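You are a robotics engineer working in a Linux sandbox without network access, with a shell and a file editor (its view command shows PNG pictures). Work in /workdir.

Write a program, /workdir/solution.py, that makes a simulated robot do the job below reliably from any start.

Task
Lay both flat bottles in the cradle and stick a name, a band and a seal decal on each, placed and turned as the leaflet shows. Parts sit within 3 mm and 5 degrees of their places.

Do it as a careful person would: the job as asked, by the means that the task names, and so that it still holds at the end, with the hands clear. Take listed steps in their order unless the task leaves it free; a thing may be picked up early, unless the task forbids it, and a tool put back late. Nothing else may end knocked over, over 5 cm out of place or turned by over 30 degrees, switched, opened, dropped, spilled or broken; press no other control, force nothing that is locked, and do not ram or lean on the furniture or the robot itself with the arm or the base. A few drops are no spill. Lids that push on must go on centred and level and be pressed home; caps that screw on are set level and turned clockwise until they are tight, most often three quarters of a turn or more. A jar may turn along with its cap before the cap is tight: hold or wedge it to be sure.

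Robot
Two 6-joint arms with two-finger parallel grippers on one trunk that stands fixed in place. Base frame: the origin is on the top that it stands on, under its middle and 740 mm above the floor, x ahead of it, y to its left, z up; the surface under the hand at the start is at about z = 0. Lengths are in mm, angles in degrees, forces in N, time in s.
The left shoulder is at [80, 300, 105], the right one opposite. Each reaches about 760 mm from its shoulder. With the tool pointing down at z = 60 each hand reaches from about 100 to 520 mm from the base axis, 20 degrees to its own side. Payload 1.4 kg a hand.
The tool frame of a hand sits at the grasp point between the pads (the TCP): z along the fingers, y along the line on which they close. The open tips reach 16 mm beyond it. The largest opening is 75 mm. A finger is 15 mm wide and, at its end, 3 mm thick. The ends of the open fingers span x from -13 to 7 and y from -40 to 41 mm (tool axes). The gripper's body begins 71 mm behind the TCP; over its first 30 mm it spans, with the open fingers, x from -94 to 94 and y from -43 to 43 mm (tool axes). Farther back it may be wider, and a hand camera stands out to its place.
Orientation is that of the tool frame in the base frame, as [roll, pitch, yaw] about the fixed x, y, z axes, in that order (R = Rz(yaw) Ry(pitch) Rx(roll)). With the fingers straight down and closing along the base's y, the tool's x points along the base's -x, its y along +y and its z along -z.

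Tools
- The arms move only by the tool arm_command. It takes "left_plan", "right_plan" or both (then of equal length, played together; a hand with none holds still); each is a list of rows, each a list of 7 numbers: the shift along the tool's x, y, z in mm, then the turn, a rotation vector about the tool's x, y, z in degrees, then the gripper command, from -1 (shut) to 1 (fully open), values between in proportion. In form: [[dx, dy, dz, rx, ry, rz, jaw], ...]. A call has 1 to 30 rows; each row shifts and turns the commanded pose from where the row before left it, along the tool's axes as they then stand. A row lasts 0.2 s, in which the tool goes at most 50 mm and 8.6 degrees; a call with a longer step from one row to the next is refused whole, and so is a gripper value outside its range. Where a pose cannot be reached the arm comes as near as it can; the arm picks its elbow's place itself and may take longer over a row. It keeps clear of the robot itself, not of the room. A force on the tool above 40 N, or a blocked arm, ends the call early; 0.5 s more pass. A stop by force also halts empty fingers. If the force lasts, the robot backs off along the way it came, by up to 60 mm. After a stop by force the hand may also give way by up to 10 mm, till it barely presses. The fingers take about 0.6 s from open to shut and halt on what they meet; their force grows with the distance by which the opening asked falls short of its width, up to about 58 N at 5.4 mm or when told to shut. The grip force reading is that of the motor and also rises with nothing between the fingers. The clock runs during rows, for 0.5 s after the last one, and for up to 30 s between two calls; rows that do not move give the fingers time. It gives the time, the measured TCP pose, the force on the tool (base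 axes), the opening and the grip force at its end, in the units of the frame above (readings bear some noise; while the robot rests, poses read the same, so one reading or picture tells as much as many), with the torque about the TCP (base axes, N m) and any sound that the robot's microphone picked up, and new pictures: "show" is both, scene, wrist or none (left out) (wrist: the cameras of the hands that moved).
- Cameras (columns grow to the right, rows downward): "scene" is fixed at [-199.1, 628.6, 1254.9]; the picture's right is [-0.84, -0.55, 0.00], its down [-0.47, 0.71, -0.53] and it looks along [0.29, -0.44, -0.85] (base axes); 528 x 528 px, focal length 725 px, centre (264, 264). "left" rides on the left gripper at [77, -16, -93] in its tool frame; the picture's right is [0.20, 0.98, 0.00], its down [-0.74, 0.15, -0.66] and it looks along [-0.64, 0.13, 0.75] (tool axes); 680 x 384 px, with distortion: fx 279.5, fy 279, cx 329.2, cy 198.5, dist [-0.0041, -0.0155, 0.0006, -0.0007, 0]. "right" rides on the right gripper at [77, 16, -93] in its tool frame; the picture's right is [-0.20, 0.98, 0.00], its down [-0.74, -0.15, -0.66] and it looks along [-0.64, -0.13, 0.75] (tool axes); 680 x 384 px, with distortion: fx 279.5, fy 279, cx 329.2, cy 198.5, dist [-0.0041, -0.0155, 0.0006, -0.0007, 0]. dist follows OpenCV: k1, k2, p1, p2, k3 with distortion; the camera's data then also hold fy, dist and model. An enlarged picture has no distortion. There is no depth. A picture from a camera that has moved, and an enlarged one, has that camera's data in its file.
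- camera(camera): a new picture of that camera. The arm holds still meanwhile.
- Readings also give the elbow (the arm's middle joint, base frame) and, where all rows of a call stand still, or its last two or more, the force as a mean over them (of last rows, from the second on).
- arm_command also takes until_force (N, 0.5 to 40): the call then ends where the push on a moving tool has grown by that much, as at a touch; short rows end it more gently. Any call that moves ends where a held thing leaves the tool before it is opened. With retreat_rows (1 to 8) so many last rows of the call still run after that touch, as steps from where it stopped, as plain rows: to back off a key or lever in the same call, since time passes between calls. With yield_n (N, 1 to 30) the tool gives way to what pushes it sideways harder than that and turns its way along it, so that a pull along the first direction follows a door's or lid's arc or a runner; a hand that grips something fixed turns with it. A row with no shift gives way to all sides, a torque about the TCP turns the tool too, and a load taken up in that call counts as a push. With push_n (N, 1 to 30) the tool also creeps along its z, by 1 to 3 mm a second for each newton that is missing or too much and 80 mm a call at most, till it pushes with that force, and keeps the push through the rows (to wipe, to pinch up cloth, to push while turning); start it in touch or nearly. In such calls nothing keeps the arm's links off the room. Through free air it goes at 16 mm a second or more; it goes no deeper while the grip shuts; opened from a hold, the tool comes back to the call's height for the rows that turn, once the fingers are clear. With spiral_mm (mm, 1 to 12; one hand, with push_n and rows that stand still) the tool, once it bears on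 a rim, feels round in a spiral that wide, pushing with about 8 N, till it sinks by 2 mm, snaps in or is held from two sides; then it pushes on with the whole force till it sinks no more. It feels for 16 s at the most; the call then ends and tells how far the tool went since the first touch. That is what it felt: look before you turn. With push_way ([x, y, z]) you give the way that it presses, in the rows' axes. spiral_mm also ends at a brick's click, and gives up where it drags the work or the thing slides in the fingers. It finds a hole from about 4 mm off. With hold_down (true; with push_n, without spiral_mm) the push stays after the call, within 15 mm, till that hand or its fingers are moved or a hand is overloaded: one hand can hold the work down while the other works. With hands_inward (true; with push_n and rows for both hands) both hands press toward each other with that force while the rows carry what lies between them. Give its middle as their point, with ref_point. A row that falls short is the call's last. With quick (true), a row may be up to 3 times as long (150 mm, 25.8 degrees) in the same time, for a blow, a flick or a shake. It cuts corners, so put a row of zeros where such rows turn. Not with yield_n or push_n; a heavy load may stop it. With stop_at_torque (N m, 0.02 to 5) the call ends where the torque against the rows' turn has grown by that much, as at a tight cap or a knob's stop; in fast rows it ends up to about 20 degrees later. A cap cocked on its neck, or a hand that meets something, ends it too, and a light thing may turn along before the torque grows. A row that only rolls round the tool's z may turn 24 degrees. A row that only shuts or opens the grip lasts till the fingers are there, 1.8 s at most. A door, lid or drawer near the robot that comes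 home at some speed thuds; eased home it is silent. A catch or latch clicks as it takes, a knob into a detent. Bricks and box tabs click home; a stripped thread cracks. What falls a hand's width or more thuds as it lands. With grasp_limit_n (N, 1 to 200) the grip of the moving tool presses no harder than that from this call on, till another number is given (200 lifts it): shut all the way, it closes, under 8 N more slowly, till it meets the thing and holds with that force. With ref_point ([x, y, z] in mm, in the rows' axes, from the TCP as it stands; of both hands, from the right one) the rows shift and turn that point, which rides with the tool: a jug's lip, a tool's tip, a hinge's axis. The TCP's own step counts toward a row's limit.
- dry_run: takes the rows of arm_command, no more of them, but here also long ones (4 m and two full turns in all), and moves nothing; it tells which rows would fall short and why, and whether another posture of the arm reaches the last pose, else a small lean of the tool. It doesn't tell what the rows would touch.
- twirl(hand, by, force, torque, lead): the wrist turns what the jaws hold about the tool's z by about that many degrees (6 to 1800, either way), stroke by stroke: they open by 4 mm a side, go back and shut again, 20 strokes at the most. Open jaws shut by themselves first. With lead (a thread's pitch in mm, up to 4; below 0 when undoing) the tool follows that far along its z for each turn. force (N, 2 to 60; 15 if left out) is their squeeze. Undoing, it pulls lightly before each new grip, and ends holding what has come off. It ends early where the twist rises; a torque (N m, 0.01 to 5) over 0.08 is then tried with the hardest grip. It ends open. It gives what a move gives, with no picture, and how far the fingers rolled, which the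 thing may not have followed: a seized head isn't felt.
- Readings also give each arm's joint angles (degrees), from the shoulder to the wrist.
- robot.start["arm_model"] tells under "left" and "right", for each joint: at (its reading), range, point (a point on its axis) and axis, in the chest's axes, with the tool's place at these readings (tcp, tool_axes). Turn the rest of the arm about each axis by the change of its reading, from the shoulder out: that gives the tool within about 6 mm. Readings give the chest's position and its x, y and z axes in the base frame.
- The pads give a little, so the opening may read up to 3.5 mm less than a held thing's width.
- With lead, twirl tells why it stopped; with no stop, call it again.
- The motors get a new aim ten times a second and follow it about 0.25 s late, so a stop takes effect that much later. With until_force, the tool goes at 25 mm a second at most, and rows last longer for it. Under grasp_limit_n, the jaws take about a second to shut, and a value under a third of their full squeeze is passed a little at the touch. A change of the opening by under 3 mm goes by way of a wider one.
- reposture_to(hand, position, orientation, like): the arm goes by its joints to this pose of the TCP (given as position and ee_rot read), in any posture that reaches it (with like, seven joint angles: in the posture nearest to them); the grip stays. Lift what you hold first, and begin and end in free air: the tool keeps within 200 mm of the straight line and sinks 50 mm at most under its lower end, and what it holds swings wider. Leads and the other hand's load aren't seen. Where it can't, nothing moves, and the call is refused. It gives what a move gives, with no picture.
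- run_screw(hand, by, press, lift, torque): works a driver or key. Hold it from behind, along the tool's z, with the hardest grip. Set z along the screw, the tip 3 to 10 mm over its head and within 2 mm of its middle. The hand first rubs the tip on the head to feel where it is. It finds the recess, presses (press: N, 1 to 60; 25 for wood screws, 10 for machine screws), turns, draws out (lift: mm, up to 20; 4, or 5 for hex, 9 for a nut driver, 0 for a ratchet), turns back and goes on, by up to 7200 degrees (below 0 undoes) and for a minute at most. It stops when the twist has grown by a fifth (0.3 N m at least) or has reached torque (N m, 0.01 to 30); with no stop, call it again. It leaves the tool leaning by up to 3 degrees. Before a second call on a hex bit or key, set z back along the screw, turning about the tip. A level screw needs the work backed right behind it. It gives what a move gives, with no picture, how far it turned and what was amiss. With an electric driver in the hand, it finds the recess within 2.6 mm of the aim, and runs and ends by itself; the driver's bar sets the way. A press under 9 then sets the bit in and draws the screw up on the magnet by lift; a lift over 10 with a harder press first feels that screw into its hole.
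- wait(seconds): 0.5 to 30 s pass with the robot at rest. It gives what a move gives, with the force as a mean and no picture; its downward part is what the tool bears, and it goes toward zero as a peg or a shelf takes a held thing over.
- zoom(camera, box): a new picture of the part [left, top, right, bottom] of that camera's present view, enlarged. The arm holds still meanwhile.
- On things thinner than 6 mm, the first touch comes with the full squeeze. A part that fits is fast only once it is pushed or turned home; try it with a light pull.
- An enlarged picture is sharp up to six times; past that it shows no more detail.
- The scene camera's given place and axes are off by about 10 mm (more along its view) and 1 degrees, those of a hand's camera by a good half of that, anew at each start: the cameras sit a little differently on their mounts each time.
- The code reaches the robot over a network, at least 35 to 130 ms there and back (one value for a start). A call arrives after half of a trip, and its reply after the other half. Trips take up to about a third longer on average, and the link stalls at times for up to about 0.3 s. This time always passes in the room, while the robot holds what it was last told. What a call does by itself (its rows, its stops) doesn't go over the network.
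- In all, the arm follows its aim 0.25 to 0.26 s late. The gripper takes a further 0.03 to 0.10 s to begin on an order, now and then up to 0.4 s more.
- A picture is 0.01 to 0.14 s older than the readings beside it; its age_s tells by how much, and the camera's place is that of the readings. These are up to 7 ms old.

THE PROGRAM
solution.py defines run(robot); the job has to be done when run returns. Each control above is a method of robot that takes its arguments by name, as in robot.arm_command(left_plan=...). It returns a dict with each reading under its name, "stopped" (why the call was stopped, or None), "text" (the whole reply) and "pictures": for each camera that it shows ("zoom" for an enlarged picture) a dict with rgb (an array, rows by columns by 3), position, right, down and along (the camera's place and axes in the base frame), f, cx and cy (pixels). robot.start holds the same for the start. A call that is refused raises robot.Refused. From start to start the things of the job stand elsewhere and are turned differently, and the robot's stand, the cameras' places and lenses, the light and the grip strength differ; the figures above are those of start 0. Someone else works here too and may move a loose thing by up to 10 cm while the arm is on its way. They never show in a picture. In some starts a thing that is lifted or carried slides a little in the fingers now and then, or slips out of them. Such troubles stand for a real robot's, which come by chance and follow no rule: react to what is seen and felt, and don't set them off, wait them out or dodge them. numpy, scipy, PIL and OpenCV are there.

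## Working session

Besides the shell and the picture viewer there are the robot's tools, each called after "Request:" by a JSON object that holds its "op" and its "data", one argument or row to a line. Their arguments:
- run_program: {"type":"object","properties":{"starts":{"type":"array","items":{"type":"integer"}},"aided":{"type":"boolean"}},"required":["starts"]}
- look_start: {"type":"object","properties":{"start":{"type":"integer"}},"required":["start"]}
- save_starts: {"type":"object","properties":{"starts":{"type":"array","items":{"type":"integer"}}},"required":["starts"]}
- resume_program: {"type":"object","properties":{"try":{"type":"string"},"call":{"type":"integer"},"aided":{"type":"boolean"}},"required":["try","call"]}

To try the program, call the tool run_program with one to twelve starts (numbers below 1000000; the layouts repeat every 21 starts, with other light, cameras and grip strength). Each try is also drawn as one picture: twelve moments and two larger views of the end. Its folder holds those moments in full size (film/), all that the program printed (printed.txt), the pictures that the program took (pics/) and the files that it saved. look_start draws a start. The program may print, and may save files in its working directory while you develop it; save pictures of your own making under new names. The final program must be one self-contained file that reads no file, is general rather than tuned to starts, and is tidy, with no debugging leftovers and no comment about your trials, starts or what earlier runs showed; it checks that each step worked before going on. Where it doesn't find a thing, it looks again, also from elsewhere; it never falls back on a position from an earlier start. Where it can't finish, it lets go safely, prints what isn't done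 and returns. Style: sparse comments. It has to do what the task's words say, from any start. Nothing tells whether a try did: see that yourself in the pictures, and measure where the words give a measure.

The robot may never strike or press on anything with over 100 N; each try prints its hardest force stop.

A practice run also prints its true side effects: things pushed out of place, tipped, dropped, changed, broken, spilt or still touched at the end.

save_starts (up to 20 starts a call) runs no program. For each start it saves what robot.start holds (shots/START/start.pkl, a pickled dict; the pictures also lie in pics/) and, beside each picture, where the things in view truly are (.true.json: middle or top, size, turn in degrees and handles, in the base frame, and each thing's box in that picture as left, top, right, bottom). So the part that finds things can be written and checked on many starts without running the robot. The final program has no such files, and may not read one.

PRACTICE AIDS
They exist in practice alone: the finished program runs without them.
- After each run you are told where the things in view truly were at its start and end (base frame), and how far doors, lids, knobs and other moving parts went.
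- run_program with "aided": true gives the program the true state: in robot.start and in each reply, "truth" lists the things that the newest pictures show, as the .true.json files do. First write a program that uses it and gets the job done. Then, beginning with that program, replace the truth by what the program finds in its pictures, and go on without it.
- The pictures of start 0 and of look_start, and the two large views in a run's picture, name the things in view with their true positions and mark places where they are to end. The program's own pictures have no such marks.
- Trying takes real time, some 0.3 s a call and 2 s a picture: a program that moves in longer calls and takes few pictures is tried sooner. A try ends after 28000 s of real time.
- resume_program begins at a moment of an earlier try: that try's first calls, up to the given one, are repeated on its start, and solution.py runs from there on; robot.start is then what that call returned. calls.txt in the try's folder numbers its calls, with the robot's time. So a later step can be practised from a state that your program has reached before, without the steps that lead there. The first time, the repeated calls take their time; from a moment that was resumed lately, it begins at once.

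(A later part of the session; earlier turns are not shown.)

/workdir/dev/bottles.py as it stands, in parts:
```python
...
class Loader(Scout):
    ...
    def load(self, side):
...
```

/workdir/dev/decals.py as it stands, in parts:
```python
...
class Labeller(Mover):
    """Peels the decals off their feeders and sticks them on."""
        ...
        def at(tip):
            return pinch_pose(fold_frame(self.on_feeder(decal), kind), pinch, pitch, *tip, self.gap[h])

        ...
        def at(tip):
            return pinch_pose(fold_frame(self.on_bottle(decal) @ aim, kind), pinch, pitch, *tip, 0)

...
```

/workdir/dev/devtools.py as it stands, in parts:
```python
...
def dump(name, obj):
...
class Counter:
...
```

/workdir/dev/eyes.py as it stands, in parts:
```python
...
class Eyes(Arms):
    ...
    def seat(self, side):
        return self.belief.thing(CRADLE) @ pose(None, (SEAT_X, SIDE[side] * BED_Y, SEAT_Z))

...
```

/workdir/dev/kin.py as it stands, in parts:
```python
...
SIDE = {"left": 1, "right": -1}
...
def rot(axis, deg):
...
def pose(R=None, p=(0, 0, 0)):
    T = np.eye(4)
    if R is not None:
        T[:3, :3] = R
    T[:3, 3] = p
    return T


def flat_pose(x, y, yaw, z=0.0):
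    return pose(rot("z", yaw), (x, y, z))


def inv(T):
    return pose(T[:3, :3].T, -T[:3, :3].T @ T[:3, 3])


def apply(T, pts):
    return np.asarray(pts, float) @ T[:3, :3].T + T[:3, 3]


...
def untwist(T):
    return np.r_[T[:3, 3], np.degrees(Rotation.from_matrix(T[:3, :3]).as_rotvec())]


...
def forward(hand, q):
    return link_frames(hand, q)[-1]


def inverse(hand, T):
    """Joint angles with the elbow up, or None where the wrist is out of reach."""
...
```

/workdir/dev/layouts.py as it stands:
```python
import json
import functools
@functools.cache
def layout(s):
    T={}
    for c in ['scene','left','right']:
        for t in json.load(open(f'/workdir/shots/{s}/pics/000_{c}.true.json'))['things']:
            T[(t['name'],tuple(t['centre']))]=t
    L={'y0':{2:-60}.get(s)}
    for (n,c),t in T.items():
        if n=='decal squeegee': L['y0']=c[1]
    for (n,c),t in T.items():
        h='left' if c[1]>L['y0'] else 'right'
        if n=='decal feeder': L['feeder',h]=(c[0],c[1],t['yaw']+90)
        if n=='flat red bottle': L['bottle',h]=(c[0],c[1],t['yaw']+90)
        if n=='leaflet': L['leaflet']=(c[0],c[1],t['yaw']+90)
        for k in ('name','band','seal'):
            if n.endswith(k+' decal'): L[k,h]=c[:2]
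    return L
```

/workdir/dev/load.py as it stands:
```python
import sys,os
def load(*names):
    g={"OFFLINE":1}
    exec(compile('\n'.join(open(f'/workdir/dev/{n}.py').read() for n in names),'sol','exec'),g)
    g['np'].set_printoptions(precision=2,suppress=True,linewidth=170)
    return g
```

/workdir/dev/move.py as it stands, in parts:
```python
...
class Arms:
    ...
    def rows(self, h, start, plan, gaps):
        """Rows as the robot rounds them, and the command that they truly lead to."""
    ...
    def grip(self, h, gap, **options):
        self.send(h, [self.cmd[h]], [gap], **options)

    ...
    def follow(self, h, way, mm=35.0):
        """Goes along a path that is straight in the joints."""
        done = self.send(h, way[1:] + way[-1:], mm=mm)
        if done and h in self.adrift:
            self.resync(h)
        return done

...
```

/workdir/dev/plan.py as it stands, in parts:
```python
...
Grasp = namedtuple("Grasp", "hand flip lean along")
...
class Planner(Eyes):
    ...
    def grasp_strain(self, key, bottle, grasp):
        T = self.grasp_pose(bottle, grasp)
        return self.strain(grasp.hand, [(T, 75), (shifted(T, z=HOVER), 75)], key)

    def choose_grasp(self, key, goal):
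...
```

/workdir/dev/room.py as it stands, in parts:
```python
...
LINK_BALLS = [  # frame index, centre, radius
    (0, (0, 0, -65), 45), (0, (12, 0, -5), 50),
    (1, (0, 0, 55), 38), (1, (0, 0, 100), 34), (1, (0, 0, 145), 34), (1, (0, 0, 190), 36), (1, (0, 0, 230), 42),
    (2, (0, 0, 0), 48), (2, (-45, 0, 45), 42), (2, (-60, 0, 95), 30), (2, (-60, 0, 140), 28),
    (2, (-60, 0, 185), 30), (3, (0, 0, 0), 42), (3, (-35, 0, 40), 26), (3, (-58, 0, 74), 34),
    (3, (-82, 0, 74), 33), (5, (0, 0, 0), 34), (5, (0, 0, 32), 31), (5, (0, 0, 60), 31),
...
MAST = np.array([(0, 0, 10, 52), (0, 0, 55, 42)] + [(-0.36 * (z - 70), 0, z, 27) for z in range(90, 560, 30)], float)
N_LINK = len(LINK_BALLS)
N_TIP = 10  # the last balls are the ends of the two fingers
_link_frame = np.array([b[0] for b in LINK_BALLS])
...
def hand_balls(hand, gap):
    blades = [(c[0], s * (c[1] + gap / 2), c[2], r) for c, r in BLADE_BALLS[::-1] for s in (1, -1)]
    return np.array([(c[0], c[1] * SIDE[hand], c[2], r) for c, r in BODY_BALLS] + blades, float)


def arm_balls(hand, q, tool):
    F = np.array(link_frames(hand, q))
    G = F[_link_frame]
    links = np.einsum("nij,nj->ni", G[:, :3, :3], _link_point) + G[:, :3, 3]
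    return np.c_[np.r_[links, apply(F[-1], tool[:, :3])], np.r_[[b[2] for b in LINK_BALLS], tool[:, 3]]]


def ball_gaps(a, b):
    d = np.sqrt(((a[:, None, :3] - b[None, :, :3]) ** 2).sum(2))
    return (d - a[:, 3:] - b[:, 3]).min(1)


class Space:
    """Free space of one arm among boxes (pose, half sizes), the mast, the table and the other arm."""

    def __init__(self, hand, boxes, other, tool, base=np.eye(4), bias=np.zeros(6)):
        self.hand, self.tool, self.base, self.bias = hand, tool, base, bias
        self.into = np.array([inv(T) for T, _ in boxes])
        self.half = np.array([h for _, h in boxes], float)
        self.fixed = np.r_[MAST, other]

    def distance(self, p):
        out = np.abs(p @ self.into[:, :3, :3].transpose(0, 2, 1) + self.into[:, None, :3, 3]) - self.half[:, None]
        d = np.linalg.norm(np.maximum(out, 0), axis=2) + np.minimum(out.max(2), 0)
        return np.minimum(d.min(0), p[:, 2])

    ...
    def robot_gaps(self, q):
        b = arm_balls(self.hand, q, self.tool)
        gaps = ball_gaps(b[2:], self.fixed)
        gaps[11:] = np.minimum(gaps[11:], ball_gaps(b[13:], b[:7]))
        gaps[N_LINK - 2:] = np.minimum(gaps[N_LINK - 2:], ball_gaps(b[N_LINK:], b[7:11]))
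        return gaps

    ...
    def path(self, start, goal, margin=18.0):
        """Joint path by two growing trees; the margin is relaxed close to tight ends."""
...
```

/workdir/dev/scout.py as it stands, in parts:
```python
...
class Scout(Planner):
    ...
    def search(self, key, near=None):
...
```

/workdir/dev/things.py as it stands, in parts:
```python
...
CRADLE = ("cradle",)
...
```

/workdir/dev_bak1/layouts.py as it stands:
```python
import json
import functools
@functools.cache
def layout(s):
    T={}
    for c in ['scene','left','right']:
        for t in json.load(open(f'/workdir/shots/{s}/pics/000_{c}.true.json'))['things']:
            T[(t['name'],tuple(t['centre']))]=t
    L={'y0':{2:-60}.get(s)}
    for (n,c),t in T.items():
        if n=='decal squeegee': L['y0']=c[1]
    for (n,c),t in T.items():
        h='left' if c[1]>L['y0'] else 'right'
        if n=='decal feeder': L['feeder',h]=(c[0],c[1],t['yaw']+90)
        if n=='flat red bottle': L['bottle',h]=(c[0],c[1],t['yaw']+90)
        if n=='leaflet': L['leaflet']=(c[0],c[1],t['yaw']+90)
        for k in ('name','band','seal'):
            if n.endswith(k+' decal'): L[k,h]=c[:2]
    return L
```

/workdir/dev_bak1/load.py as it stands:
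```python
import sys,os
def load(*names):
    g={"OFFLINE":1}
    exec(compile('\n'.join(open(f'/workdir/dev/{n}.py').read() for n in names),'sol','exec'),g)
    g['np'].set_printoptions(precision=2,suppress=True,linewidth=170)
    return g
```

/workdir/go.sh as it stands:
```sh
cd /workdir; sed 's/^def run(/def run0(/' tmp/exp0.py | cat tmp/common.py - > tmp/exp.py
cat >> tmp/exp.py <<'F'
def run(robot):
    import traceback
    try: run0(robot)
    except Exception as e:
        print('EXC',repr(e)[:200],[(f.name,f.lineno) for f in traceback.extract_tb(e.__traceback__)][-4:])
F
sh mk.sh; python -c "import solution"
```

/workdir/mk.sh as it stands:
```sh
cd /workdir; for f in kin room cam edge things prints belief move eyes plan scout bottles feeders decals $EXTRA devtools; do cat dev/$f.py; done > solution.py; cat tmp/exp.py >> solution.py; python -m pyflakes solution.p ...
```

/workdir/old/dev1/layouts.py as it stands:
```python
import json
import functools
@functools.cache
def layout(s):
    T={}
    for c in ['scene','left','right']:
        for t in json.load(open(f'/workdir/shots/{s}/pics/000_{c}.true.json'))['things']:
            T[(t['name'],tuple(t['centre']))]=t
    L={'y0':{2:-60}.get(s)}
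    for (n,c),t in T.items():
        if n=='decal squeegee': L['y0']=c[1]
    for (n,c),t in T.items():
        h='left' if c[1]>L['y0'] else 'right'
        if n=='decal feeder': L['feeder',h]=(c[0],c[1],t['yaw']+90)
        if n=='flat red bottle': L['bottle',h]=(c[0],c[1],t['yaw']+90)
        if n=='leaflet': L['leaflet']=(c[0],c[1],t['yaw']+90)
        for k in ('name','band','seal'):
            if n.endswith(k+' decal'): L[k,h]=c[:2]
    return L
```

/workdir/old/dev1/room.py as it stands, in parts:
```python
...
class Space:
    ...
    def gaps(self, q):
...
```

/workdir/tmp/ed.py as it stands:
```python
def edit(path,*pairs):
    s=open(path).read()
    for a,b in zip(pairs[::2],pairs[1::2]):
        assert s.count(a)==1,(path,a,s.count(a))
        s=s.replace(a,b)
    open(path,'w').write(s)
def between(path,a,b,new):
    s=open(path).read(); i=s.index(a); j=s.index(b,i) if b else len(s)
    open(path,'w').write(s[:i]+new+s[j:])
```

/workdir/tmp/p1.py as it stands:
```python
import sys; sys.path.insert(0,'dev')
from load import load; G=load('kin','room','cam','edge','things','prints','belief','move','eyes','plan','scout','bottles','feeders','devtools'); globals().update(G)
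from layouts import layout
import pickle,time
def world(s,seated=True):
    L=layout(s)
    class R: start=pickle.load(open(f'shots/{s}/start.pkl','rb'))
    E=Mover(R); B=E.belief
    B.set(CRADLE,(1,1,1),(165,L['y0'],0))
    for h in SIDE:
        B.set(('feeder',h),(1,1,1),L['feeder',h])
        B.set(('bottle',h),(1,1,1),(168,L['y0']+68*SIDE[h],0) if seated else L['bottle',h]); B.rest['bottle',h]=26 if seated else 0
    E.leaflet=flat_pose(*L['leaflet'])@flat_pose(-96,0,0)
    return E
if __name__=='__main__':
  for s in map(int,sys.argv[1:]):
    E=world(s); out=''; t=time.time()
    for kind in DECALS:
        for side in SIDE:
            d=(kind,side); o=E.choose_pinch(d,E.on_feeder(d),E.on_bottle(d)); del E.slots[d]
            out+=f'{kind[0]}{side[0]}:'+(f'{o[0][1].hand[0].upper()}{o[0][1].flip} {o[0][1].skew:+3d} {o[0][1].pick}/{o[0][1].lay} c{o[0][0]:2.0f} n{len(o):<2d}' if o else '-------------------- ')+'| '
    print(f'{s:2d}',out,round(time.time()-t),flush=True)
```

View /workdir/tmp/a.png

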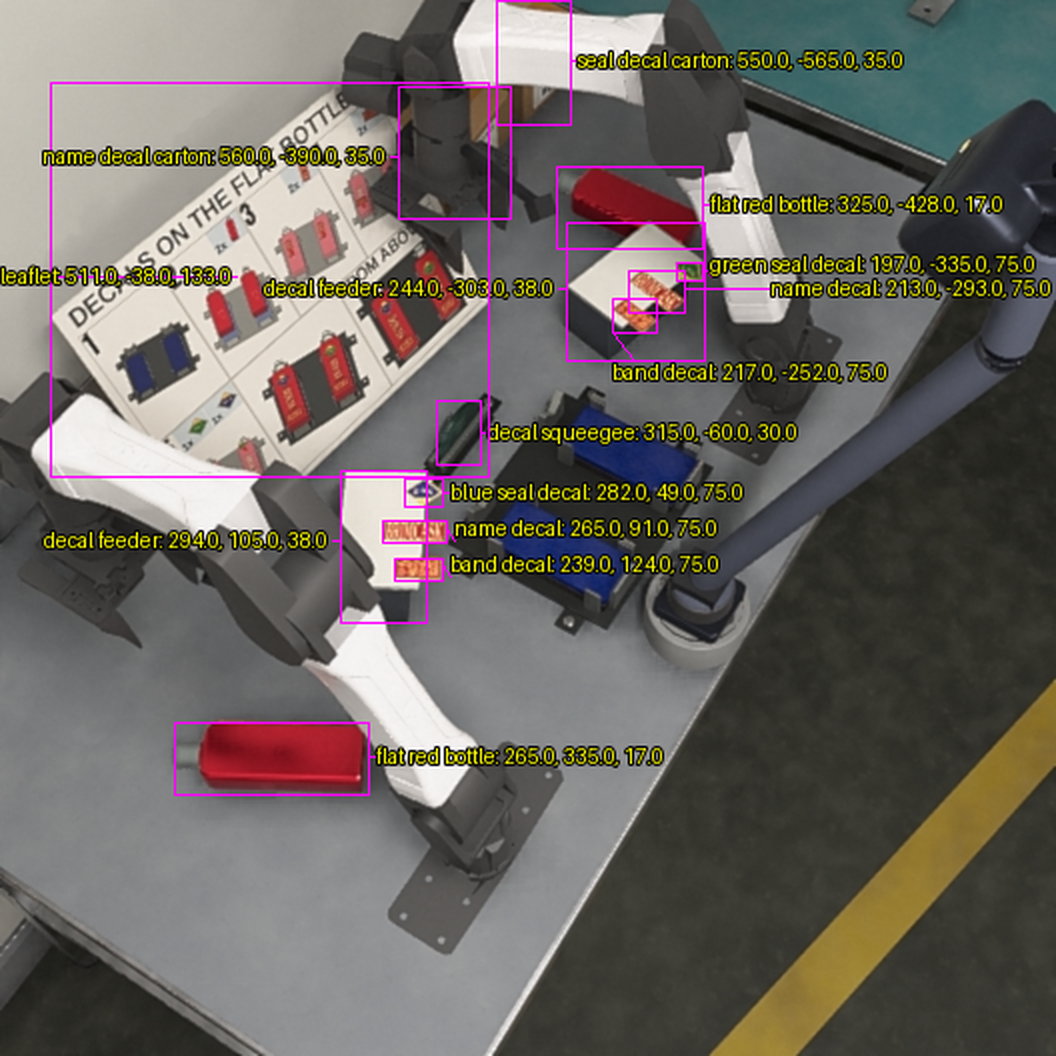

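```bash
cd /workdir && cat tmp/ko.py | head -40; python - <<'E'
import pickle
d=pickle.load(open('/workdir/tmp/keep_base.pkl','rb')); print(type(d),len(d)); 
for x in d[:3]: print(x)
for x in d:
    if 'body' in str(x): print(x); break
E
grep -n "grasp\|stopped:" runs/075_start2/log.txt | head -12 | cut -c1-250; python - <<'E'
import sys; sys.path.insert(0,'/workdir/dev')
from layouts import layout
for s in range(20):
    L=layout(s); print(s,L['y0'],[tuple(int(v) for v in L[k,h]) for k in('bottle','feeder') for h in('left','right') if (k,h) in L])
E
```

```text
import sys; sys.path.insert(0,'tmp')
from p1 import *
D=[d for d in pickle.load(open(sys.argv[1],'rb')) if d[0]==sys.argv[2]]
rows=[]
for tag,q,ql,gap,t in D:
    b=arm_balls('right',q,hand_balls('right',gap)); o=arm_balls('left',ql,hand_balls('left',0))
    def pair(a,b,ia,ib):
        d=np.linalg.norm(a[:,None,:3]-b[None,:,:3],axis=2)-a[:,3:]-b[:,3]; i,j=np.unravel_index(d.argmin(),d.shape); return d.min(),i+ia,j+ib
    c=[(*pair(b[13:],b[:7],13,0),'own'),(*pair(b[N_LINK:],b[7:11],N_LINK,7),'own2'),(*pair(b[2:],o,2,0),'other'),(*pair(b[2:],MAST,2,0),'mast')]
    m=min(c); rows.append((round(m[0],1),int(m[1]),int(m[2]),m[3],'OK' if 'every row' in t else t.split('row 1: ')[-1][:70],q.round()))
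for r in sorted(rows,key=lambda r:r[0]): 
    if len(sys.argv)>3 or r[4]!='OK' or r[0]<22: print(*r)
print(len(rows))
<class 'list'> 350
('hands', array([ 55.37175162, -28.21110984, 136.35025782,  46.58526229,
        96.04529875, -13.31698783]), array([-49.61079018, -14.65783771,  84.87319468,  69.13522957,
        89.68028583,  -0.39801282]), 0, 'every row is in reach')
('hands', array([ 50.63497564, -35.19476974, 137.71263259,  44.98126153,
        85.33566154, -23.78666183]), array([-49.61079018, -14.65783771,  84.87319468,  69.13522957,
        89.68028583,  -0.39801282]), 0, 'every row is in reach')
('hands', array([ -4.49439113, -20.88704991, 151.69621068,  56.59441292,
        44.40843388,  99.76646282]), array([-49.61079018, -14.65783771,  84.87319468,  69.13522957,
        89.68028583,  -0.39801282]), 0, 'every row is in reach')
('hands', array([ 12.95977141, -35.3907969 , 150.85563916,  33.31581579,
        45.11807224,  -3.75986784]), array([-49.61079018, -14.65783771,  84.87319468,  69.13522957,
        89.68028583,  -0.39801282]), 0, "right hand would fall short: row 1 (row 1: the arm would meet the robot's body; short by 4.0 mm and 4.0 degrees; no clear posture reaches the last pose from here; it does with the tool turned by [-12.0, -3.0, -8.0] degrees about the base axes)")
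76:48 grasp (0.0, Grasp(hand='left', flip=0, lean=0, along=-10))
102:95 grasp (0.0, Grasp(hand='right', flip=0, lean=0, along=-10))
117:111 grasp (np.float64(1.2460686751192895), Grasp(hand='right', flip=0, lean=0, along=-10))
118:117 stopped: 1 (row 1: the arm would meet the robot's body; short by 4.0 mm and 1.0 degrees) right joints allow a turn abou
120:119 stopped: 1 (row 1: the arm would meet the robot's body; short by 4.0 mm and 1.0 degrees) right joints allow a turn abou
125:122 grasp (np.float64(1.1910204047585893), Grasp(hand='right', flip=0, lean=0, along=-10))
130:136 stopped: 3 (row 3: the arm would meet the robot's body; short by 5.0 mm and 0.0 degrees) right joints allow a turn abou
135:139 grasp (np.float64(0.9347057595826413), Grasp(hand='right', flip=0, lean=0, along=-10))
140:150 stopped: 3 (row 3: the arm would meet the robot's body; short by 4.0 mm and 0.0 degrees) right joints allow a turn abou
145:155 grasp (np.float64(0.7384979552988966), Grasp(hand='right', flip=0, lean=0, along=-10))
150:169 stopped: 3 (row 3: the arm would meet the robot's body; short by 4.0 mm and 0.0 degrees) right joints allow a turn abou
155:172 grasp (np.float64(0.7801532196390895), Grasp(hand='right', flip=0, lean=0, along=-10))
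0 -60.0 [(265, 335, 30), (325, -428, 0), (294, 105, 30), (244, -303, -13)]
1 -10.0 [(241, 342, 28), (241, -416, 33), (289, 160, 37), (318, -244, -14)]
2 -60 [(293, 352, 13), (167, -470, 16), (191, 183, -37), (256, -303, 14)]
3 -60.0 [(280, 294, -8), (299, -386, -13), (174, 163, 9), (291, -209, -24)]
4 -60.0 [(314, 345, 12), (270, -455, 19), (229, 176, -4), (299, -232, -7)]
5 -10.0 [(250, 411, -12), (214, -400, 14), (296, 174, 6), (211, -250, 3)]
6 40.0 [(137, 461, 14), (302, -356, 15), (297, 266, -16), (253, -196, 5)]
7 -60.0 [(345, 309, 31), (247, -464, 29), (140, 148, 35), (264, -287, 37)]
8 40.0 [(241, 347, 25), (356, -270, 26), (277, 193, 11), (156, -208, 1)]
9 -60.0 [(248, 301, 2), (318, -441, -2), (158, 181, -2), (302, -307, -17)]
10 -60.0 [(255, 325, -1), (272, -406, -16), (233, 173, -18), (293, -227, -7)]
11 40.0 [(135, 467, -3), (297, -353, 33), (289, 286, 17), (194, -183, -9)]
12 -60.0 [(271, 341, 22), (115, -485, 11), (305, 176, 18), (313, -222, 9)]
13 40.0 [(129, 470, -16), (279, -267, 7), (271, 241, 32), (323, -128, -12)]
14 40.0 [(120, 464, -19), (324, -354, -2), (334, 247, -1), (237, -196, -13)]
15 -60.0 [(211, 353, -25), (288, -381, -30), (177, 184, 30), (326, -224, -5)]
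16 40.0 [(250, 444, -10), (329, -350, -12), (256, 288, -17), (228, -195, -36)]
17 -60.0 [(248, 346, 17), (232, -425, -29), (307, 181, 4), (283, -224, -16)]
18 40.0 [(279, 387, 43), (243, -385, 18), (281, 190, 11), (260, -208, 22)]
19 40.0 [(229, 364, 8), (302, -304, -4), (300, 204, 30), (188, -151, 28)]
```

```bash
cd /workdir && cat > tmp/exp0.py <<'E'
def run(robot):
    import pickle,re
    J=Labeller(Counter(robot)); h='right'
    J.follow(h,[J.cmd[h],inverse(h,pose(rot('y',180),(300,-400,170)))])
    J.follow(h,[J.cmd[h],inverse(h,pose(rot('y',180),(200,-500,170)))])
    rng=np.random.default_rng(0); out=[]
    for gap in (75,62):
      J.grip(h,gap)
      n=0
      while n<(260 if gap==75 else 60):
        x,y=rng.uniform(20,230),rng.uniform(-490,-330); yaw=rng.uniform(-45,45); lean=rng.choice([-36,-18,0,0,18,36])
        R=rot('z',yaw)@rot('y',180+lean)
        Ts=[pose(R,(x,y,z)) for z in np.arange(162,21,-10)]
        qs=[inverse(h,T) for T in Ts]
        if min(map(joint_room,qs))<2: continue
        b=arm_balls(h,qs[-1],hand_balls(h,gap))
        g=ball_gaps(b[13:],b[:7]).min()
        if not -5<g<70: continue
        n+=1
        A=forward(h,J.cmd[h]); rows=[]
        for T in Ts:
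            rows.append([*map(float,untwist(inv(A)@T)),gap/37.5-1]); A=T
        t=robot.dry_run(right_plan=rows)['text']
        out.append((x,y,yaw,lean,gap,qs,t))
    pickle.dump(out,open('/workdir/tmp/keep_foot.pkl','wb'))
    print(out[0][-1],[o[-1] for o in out if 'short' in o[-1]][:2])
E
sh go.sh
```

```text
(no output)
```

Request:
{"op": "run_program", "data": {
  "starts": [3],
  "aided": true
}}

```text
start 3: the program ran to its end; ended at 25 s after 325 calls; force stops 0; side effects: none; picture: runs/085_start3/film.png
truly, at the start (base frame, mm): flat red bottle middle [280.0, 294.0, 17.0], turned -98.0 degrees; band decal middle [129.0, 201.0, 75.0], turned 9.0 degrees; name decal middle [142.0, 161.0, 75.0], turned -81.0 degrees; blue seal decal middle [143.0, 116.0, 75.0], turned 9.0 degrees; flat red bottle middle [299.0, -386.0, 17.0], turned -103.0 degrees; band decal middle [274.0, -153.0, 75.0], turned -24.0 degrees; name decal middle [263.0, -193.0, 75.0], turned -114.0 degrees; green seal decal middle [239.0, -231.0, 75.0], turned -24.0 degrees; decal feeder middle [291.0, -209.0, 38.0], turned -114.0 degrees; name decal carton middle [560.0, -390.0, 35.0], turned -87.0 degrees; decal feeder middle [174.0, 163.0, 38.0], turned -81.0 degrees; decal squeegee middle [315.0, -60.0, 30.0], turned -90.0 degrees; leaflet middle [502.0, -46.0, 133.0], turned -86.0 degrees; seal decal carton middle [550.0, -565.0, 35.0], turned -95.0 degrees
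truly, at the end (base frame, mm): flat red bottle middle [280.0, 294.0, 17.0], turned -98.0 degrees; band decal middle [129.0, 201.0, 75.0], turned 9.0 degrees; name decal middle [142.0, 161.0, 75.0], turned -81.0 degrees; blue seal decal middle [143.0, 116.0, 75.0], turned 9.0 degrees; flat red bottle middle [299.0, -386.0, 17.0], turned -103.0 degrees; band decal middle [274.0, -153.0, 75.0], turned -24.0 degrees; name decal middle [263.0, -193.0, 75.0], turned -114.0 degrees; green seal decal middle [239.0, -231.0, 75.0], turned -24.0 degrees; decal feeder middle [174.0, 163.0, 38.0], turned -81.0 degrees; decal feeder middle [291.0, -209.0, 38.0], turned -114.0 degrees; leaflet middle [502.0, -46.0, 133.0], turned -86.0 degrees; decal squeegee middle [315.0, -60.0, 30.0], turned -90.0 degrees; seal decal carton middle [550.0, -565.0, 35.0], turned -95.0 degrees; name decal carton middle [560.0, -390.0, 35.0], turned -87.0 degrees
every row is in reach ["right hand would fall short: row 15 (row 15: the arm would meet the robot's body; short by 11.0 mm and 0.0 degrees; no clear posture reaches the last pose from here; it does with the tool turned by [9.0, 12.0, 0.0] degrees about the base axes)", "right hand would fall short: row 9, 10, 11, 12, 13, 14, 15 (row 9: the arm would meet the robot's body; short by 10.0 mm and 0.0 degrees; no clear posture reaches the last pose from here; it does with the tool turned by [9.0, 11.0, 6.0] degrees about the base axes)"]
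```

```bash
cd /workdir && cat > tmp/kf.py <<'E'
import sys,re; sys.path.insert(0,'tmp')
from p1 import *
D=pickle.load(open('tmp/keep_foot.pkl','rb')); h='right'
hit=[];free=[]
for x,y,yaw,lean,gap,qs,t in D:
    if 'every' in t: free+= [(qs[-1],gap),(qs[-4],gap),(qs[-8],gap)]; continue
    m=re.search(r'\(row (\d+): ([^;]*); short by ([\d.]+)',t); r=int(m[1]); s=float(m[3])
    if r==1 or 'body' not in m[2]: continue
    hit.append((qs[r-1],gap,s,x,y,172-10*r,yaw,lean)); free.append((qs[r-2],gap))
print(len(hit),len(free))
def near(q,gap):
    b=arm_balls(h,q,hand_balls(h,gap)); d=np.linalg.norm(b[13:,None,:3]-b[None,:7,:3],axis=2)-b[13:,3:]-b[:7,3]
    i,j=np.unravel_index(d.argmin(),d.shape); return round(d.min()),i+13,j,(b[i+13,:3]-(60,-300,0)).round()
for q,gap,s,*r in sorted(hit,key=lambda a:-near(a[0],a[1])[0])[:45]: print(near(q,gap),gap,s,np.round(r))
print(sorted(near(*f)[0] for f in free)[:40])
pickle.dump((hit,free),open('tmp/kf.pkl','wb'))
E
python tmp/kf.py
```

```text
102 753
(51, np.int64(35), np.int64(1), array([  22., -120.,   55.])) 75 5.0 [ 207. -432.   22.    2.  -36.]
(51, np.int64(36), np.int64(1), array([  48., -106.,   60.])) 62 10.0 [  45. -483.   22.   26.   18.]
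(48, np.int64(38), np.int64(1), array([  44., -105.,   58.])) 75 4.0 [  68. -487.   42.   35.   36.]
(48, np.int64(35), np.int64(1), array([ -18., -118.,   55.])) 75 8.0 [ 158. -468.   22.  -15.  -36.]
(44, np.int64(42), np.int64(1), array([  -3., -116.,   80.])) 75 6.0 [  45. -465.   22.  -32.  -18.]
(44, np.int64(42), np.int64(1), array([   9., -115.,   80.])) 75 8.0 [  72. -465.   22.  -15.  -18.]
(43, np.int64(42), np.int64(1), array([   2., -115.,   80.])) 75 8.0 [  47. -463.   22.  -35.  -18.]
(42, np.int64(36), np.int64(1), array([  40., -102.,   70.])) 75 6.0 [  33. -489.   62.   27.   36.]
(42, np.int64(35), np.int64(1), array([  47., -103.,   55.])) 62 11.0 [ 203. -486.   22.  -33.  -36.]
(41, np.int64(35), np.int64(1), array([  42., -104.,   55.])) 75 10.0 [ 212. -465.   22.  -22.  -36.]
(41, np.int64(35), np.int64(1), array([ -35., -105.,   55.])) 75 8.0 [ 138. -461.   22.  -18.  -36.]
(39, np.int64(35), np.int64(1), array([ 46., -99.,  55.])) 75 9.0 [ 227. -436.   22.   -9.  -36.]
(36, np.int64(28), np.int64(1), array([ 59., -95.,  88.])) 75 10.0 [ 163. -426.   22.   -1.  -36.]
(36, np.int64(35), np.int64(1), array([   8., -106.,   55.])) 75 13.0 [ 184. -454.   22.  -15.  -36.]
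(35, np.int64(35), np.int64(1), array([  -2., -104.,   55.])) 75 13.0 [ 179. -441.   22.   -9.  -36.]
(31, np.int64(35), np.int64(1), array([-27., -96.,  55.])) 75 12.0 [ 142. -459.   22.  -22.  -36.]
(30, np.int64(35), np.int64(1), array([-32., -94.,  55.])) 75 12.0 [ 125. -475.   22.  -32.  -36.]
(29, np.int64(35), np.int64(1), array([ 60., -79.,  55.])) 75 8.0 [ 203. -474.   22.  -41.  -36.]
(28, np.int64(42), np.int64(1), array([ -12., -101.,  110.])) 75 11.0 [  30. -447.   52.  -39.  -18.]
(28, np.int64(35), np.int64(1), array([  -6., -101.,   65.])) 75 4.0 [ 160. -468.   32.  -25.  -36.]
(27, np.int64(35), np.int64(1), array([ 46., -84.,  55.])) 75 10.0 [ 229. -356.   22.   20.  -36.]
(26, np.int64(35), np.int64(1), array([-36., -86.,  55.])) 75 11.0 [ 137. -442.   22.  -19.  -36.]
(26, np.int64(36), np.int64(1), array([ 37., -89.,  80.])) 75 6.0 [  44. -478.   42.   31.   18.]
(26, np.int64(42), np.int64(1), array([ 88., -32.,  72.])) 75 4.0 [ 203. -350.   22.   38.  -36.]
(25, np.int64(42), np.int64(1), array([ 60., -72.,  72.])) 75 6.0 [ 157. -416.   22.    6.  -36.]
(25, np.int64(42), np.int64(1), array([ 20., -97., 100.])) 75 9.0 [  81. -447.   42.  -17.  -18.]
(24, np.int64(35), np.int64(1), array([ -9., -96.,  65.])) 75 4.0 [ 170. -439.   32.  -12.  -36.]
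(24, np.int64(35), np.int64(1), array([ 11., -96.,  65.])) 62 4.0 [ 190. -440.   32.  -12.  -36.]
(23, np.int64(35), np.int64(1), array([-15., -94.,  65.])) 62 4.0 [ 157. -452.   32.  -20.  -36.]
(23, np.int64(35), np.int64(1), array([-72., -69.,  92.])) 62 8.0 [  60. -453.   22.  -40.  -18.]
(21, np.int64(35), np.int64(1), array([-16., -92.,  65.])) 62 4.0 [ 170. -406.   32.    1.  -36.]
(20, np.int64(36), np.int64(1), array([ 39., -82.,  80.])) 75 6.0 [  61. -477.   42.   41.   18.]
(20, np.int64(36), np.int64(1), array([ 30., -86.,  80.])) 62 4.0 [  53. -478.   42.   44.   18.]
(19, np.int64(36), np.int64(1), array([ 29., -85.,  80.])) 75 8.0 [  37. -473.   42.   32.   18.]
(19, np.int64(35), np.int64(1), array([-27., -87.,  65.])) 75 4.0 [ 128. -471.   32.  -34.  -36.]
(19, np.int64(42), np.int64(1), array([ 81., -30.,  72.])) 75 12.0 [ 194. -353.   22.   32.  -36.]
(19, np.int64(36), np.int64(1), array([ 27., -86.,  80.])) 75 10.0 [  24. -467.   42.   25.   18.]
(18, np.int64(35), np.int64(1), array([  2., -89.,  65.])) 75 4.0 [ 188. -397.   32.    4.  -36.]
(17, np.int64(35), np.int64(1), array([-45., -70.,  55.])) 75 11.0 [ 105. -458.   22.  -37.  -36.]
(17, np.int64(28), np.int64(1), array([ 71., -62.,  98.])) 62 4.0 [ 182. -376.   32.   19.  -36.]
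(17, np.int64(36), np.int64(1), array([ 27., -85., 100.])) 62 12.0 [  47. -477.   62.   42.   18.]
(17, np.int64(35), np.int64(1), array([-23., -86.,  65.])) 62 4.0 [ 130. -471.   32.  -35.  -36.]
(16, np.int64(42), np.int64(1), array([ 13., -82., 130.])) 75 4.0 [  53. -428.   72.  -42.  -18.]
(16, np.int64(35), np.int64(1), array([-26., -84.,  65.])) 75 4.0 [ 113. -482.   32.  -43.  -36.]
(14, np.int64(33), np.int64(1), array([79., 29., 97.])) 75 8.0 [ 203. -336.   22.  -42.  -36.]
[-3, -3, -3, -2, -2, -2, 0, 0, 0, 0, 0, 0, 0, 0, 2, 2, 3, 3, 3, 3, 3, 4, 4, 4, 4, 4, 5, 5, 5, 5, 5, 5, 5, 5, 5, 5, 5, 6, 6, 6]
```

```bash
cd /workdir && cat > tmp/kf2.py <<'E'
import sys,re; sys.path.insert(0,'tmp')
from p1 import *
hit,free=pickle.load(open('tmp/kf.pkl','rb')); h='right'
H=[arm_balls(h,x[0],hand_balls(h,x[1]))[13:] for x in hit]; F=[arm_balls(h,x[0],hand_balls(h,x[1]))[13:] for x in free]
oH=np.array([ball_gaps(b,arm_balls(h,x[0],hand_balls(h,0))[:7]).min() for b,x in zip(H,hit)]); oF=np.array([ball_gaps(b,arm_balls(h,x[0],hand_balls(h,0))[:7]).min() for b,x in zip(F,free)])
H=np.array(H);F=np.array(F)
def g(B,hx,hy,hz):
    o=np.abs(B[...,:3]-(60,-300,0))-(hx,hy,hz); return (np.linalg.norm(np.maximum(o,0),axis=2)+np.minimum(o.max(2),0)-B[...,3]).min(1)
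res=[]
for hx in range(30,70,5):
  for hy in range(70,130,5):
    for hz in range(0,90,5):
        a,b=np.minimum(g(H,hx,hy,hz),oH),np.minimum(g(F,hx,hy,hz),oF)
        t=np.percentile(a,97); res.append(((b<t).sum(),t,a.max(),hx,hy,hz))
for r in sorted(res)[:12]: print(np.round(r,1))
for hx,hy,hz in [tuple(sorted(res)[0][3:]),(40,102,40),(36,100,50)]:
    a,b=np.minimum(g(H,hx,hy,hz),oH),np.minimum(g(F,hx,hy,hz),oF)
    print(hx,hy,hz,np.sort(a)[::-1][:20].round(),np.sort(b)[::8][:20].round())
E
python tmp/kf2.py
```

```text
[123.   11.   16.6  35.  100.   60. ]
[126.    9.9  16.6  40.  100.   60. ]
[126.   11.5  16.6  30.  100.   60. ]
[126.   12.6  16.6  30.  100.   55. ]
[129.   10.   16.6  40.  110.   55. ]
[129.   11.7  16.6  30.  105.   55. ]
[130.    9.9  16.6  45.  100.   60. ]
[130.   11.   16.6  35.  110.   55. ]
[130.   11.5  16.6  30.  105.   60. ]
[130.   11.9  16.6  30.  110.   50. ]
[131.   11.   16.6  35.  105.   60. ]
[131.   12.6  16.6  35.  100.   55. ]
35 100 60 [17. 12. 12. 11. 10. 10.  9.  9.  9.  8.  8.  8.  8.  7.  7.  7.  7.  6.  6.  6.] [-14. -10.  -4.  -4.  -3.  -0.   2.   3.   4.   5.   6.   6.   7.   8.   9.  10.  11.  13.  13.  13.]
40 102 40 [24. 20. 20. 19. 19. 17. 17. 15. 15. 14. 12. 12. 12. 11. 11. 11. 11. 10.  9.  9.] [-3. -0.  1.  3.  4.  5.  6.  6.  6.  7.  8.  9. 11. 11. 13. 13. 14. 15. 16. 16.]
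36 100 50 [18. 17. 17. 17. 15. 14. 13. 12. 12. 12. 11. 11. 10. 10. 10.  9.  9.  9.  8.  7.] [-7. -3. -2. -0.  2.  3.  5.  5.  6.  6.  6.  7.  8.  9. 10. 11. 13. 14. 15. 16.]
```

```bash
cd /workdir && python - <<'E'
import sys; sys.path.insert(0,'tmp')
from ed import *
edit('dev/room.py','''N_LINK = len(LINK_BALLS)
''','''FOOT = np.array([33.0, 97.0, 55.0])  # half sizes of the box that the robot keeps clear round an arm's foot
N_LINK = len(LINK_BALLS)
''','''class Space:''','''def box_distance(p, half):
    out = np.abs(p) - half
    return np.linalg.norm(np.maximum(out, 0), axis=-1) + np.minimum(out.max(-1), 0)


class Space:''','''        out = np.abs(p @ self.into[:, :3, :3].transpose(0, 2, 1) + self.into[:, None, :3, 3]) - self.half[:, None]
        d = np.linalg.norm(np.maximum(out, 0), axis=2) + np.minimum(out.max(2), 0)
''','''        d = box_distance(p @ self.into[:, :3, :3].transpose(0, 2, 1) + self.into[:, None, :3, 3], self.half[:, None])
''','''        gaps[11:] = np.minimum(gaps[11:], ball_gaps(b[13:], b[:7]))
''','''        foot = box_distance(np.abs(b[13:, :3]) - (60, 300, 0), FOOT) - b[13:, 3] + 6
        gaps[11:] = np.min([gaps[11:], ball_gaps(b[13:], b[:7]), foot], 0)
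''')
E
grep -h "has moved\|isn't where" runs/0[5-8]*/printed.txt | sort | uniq -c | head; cat > tmp/mc.py <<'E'
import sys; sys.path.insert(0,'tmp')
from p1 import *
rng=np.random.default_rng(int(sys.argv[1]))
BO=np.array([(x,y,0) for x in np.linspace(-87,87,12) for y in (-29,0,29)])
def gap(E,key,T):
    thing=E.belief.thing; plots=[(thing(CRADLE),(-96,-112),(92,112)),(thing(CRADLE),(135,-73),(165,73))]+[(flat_pose(60,300*s,0),(-40,-102),(40,102)) for s in (1,-1)]+[(E.leaflet,(-10,-218),(300,218)),(np.eye(4),(480,-700),(700,700))]
    plots+=[(thing(('feeder',h)),(-28,-66),(41,66)) for h in SIDE]
    g=[]
    for F,lo,hi in plots:
        p=apply(inv(F)@T,BO)[:,:2]; g.append(np.linalg.norm(np.maximum(np.maximum(lo-p,p-hi),0),axis=1).min())
    return min(g)
n=0;bad=0;worse=0
for s in range(20):
    E=world(s,False)
    for side in SIDE:
        key=('bottle',side); i=E.belief.at[key]; x0=E.belief.x[i].copy()
        for k in range(3):
            a=rng.uniform(0,6.28); r=rng.uniform(40,100); x=x0+(r*np.cos(a),r*np.sin(a),rng.uniform(-15,15)); T=flat_pose(*x)
            if gap(E,key,T)<6 or abs(x[1])>560: continue
            E.belief.x[i]=x; n+=1
            o=E.choose_grasp(key,E.seat(side))
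            if not o:
                bad+=1
                any_=[(h,f,l,al) for h in [side] for f in (0,1) for l in range(-36,37,18) for al in (-75,-55,-30,-10,8,30,44) if E.grasp_strain(key,T,Grasp(h,f,l,al)) is not None]
                worse+=not any_
                print(s,side,x.round(),round(gap(E,key,T)),len(any_),any_[:4],flush=True)
        E.belief.x[i]=x0
print(n,bad,worse)
E
(timeout 550 python tmp/mc.py 1 > tmp/mc1.txt &  timeout 550 python tmp/mc.py 2 > tmp/mc2.txt; wait); cat tmp/mc1.txt tmp/mc2.txt
```

```text
      2 100 TROUBLE the bottle isn't where it was
      1 429 TROUBLE ('name', 'right') the feeder has moved
6 right [ 232. -318.   14.] 14 0 []
6 right [ 258. -306.   11.] 11 0 []
90 2 2
12 right [  87. -450.    1.] 19 12 [('right', 0, -36, 44), ('right', 0, -18, 30), ('right', 0, -18, 44), ('right', 0, 0, 30)]
89 1 0
```

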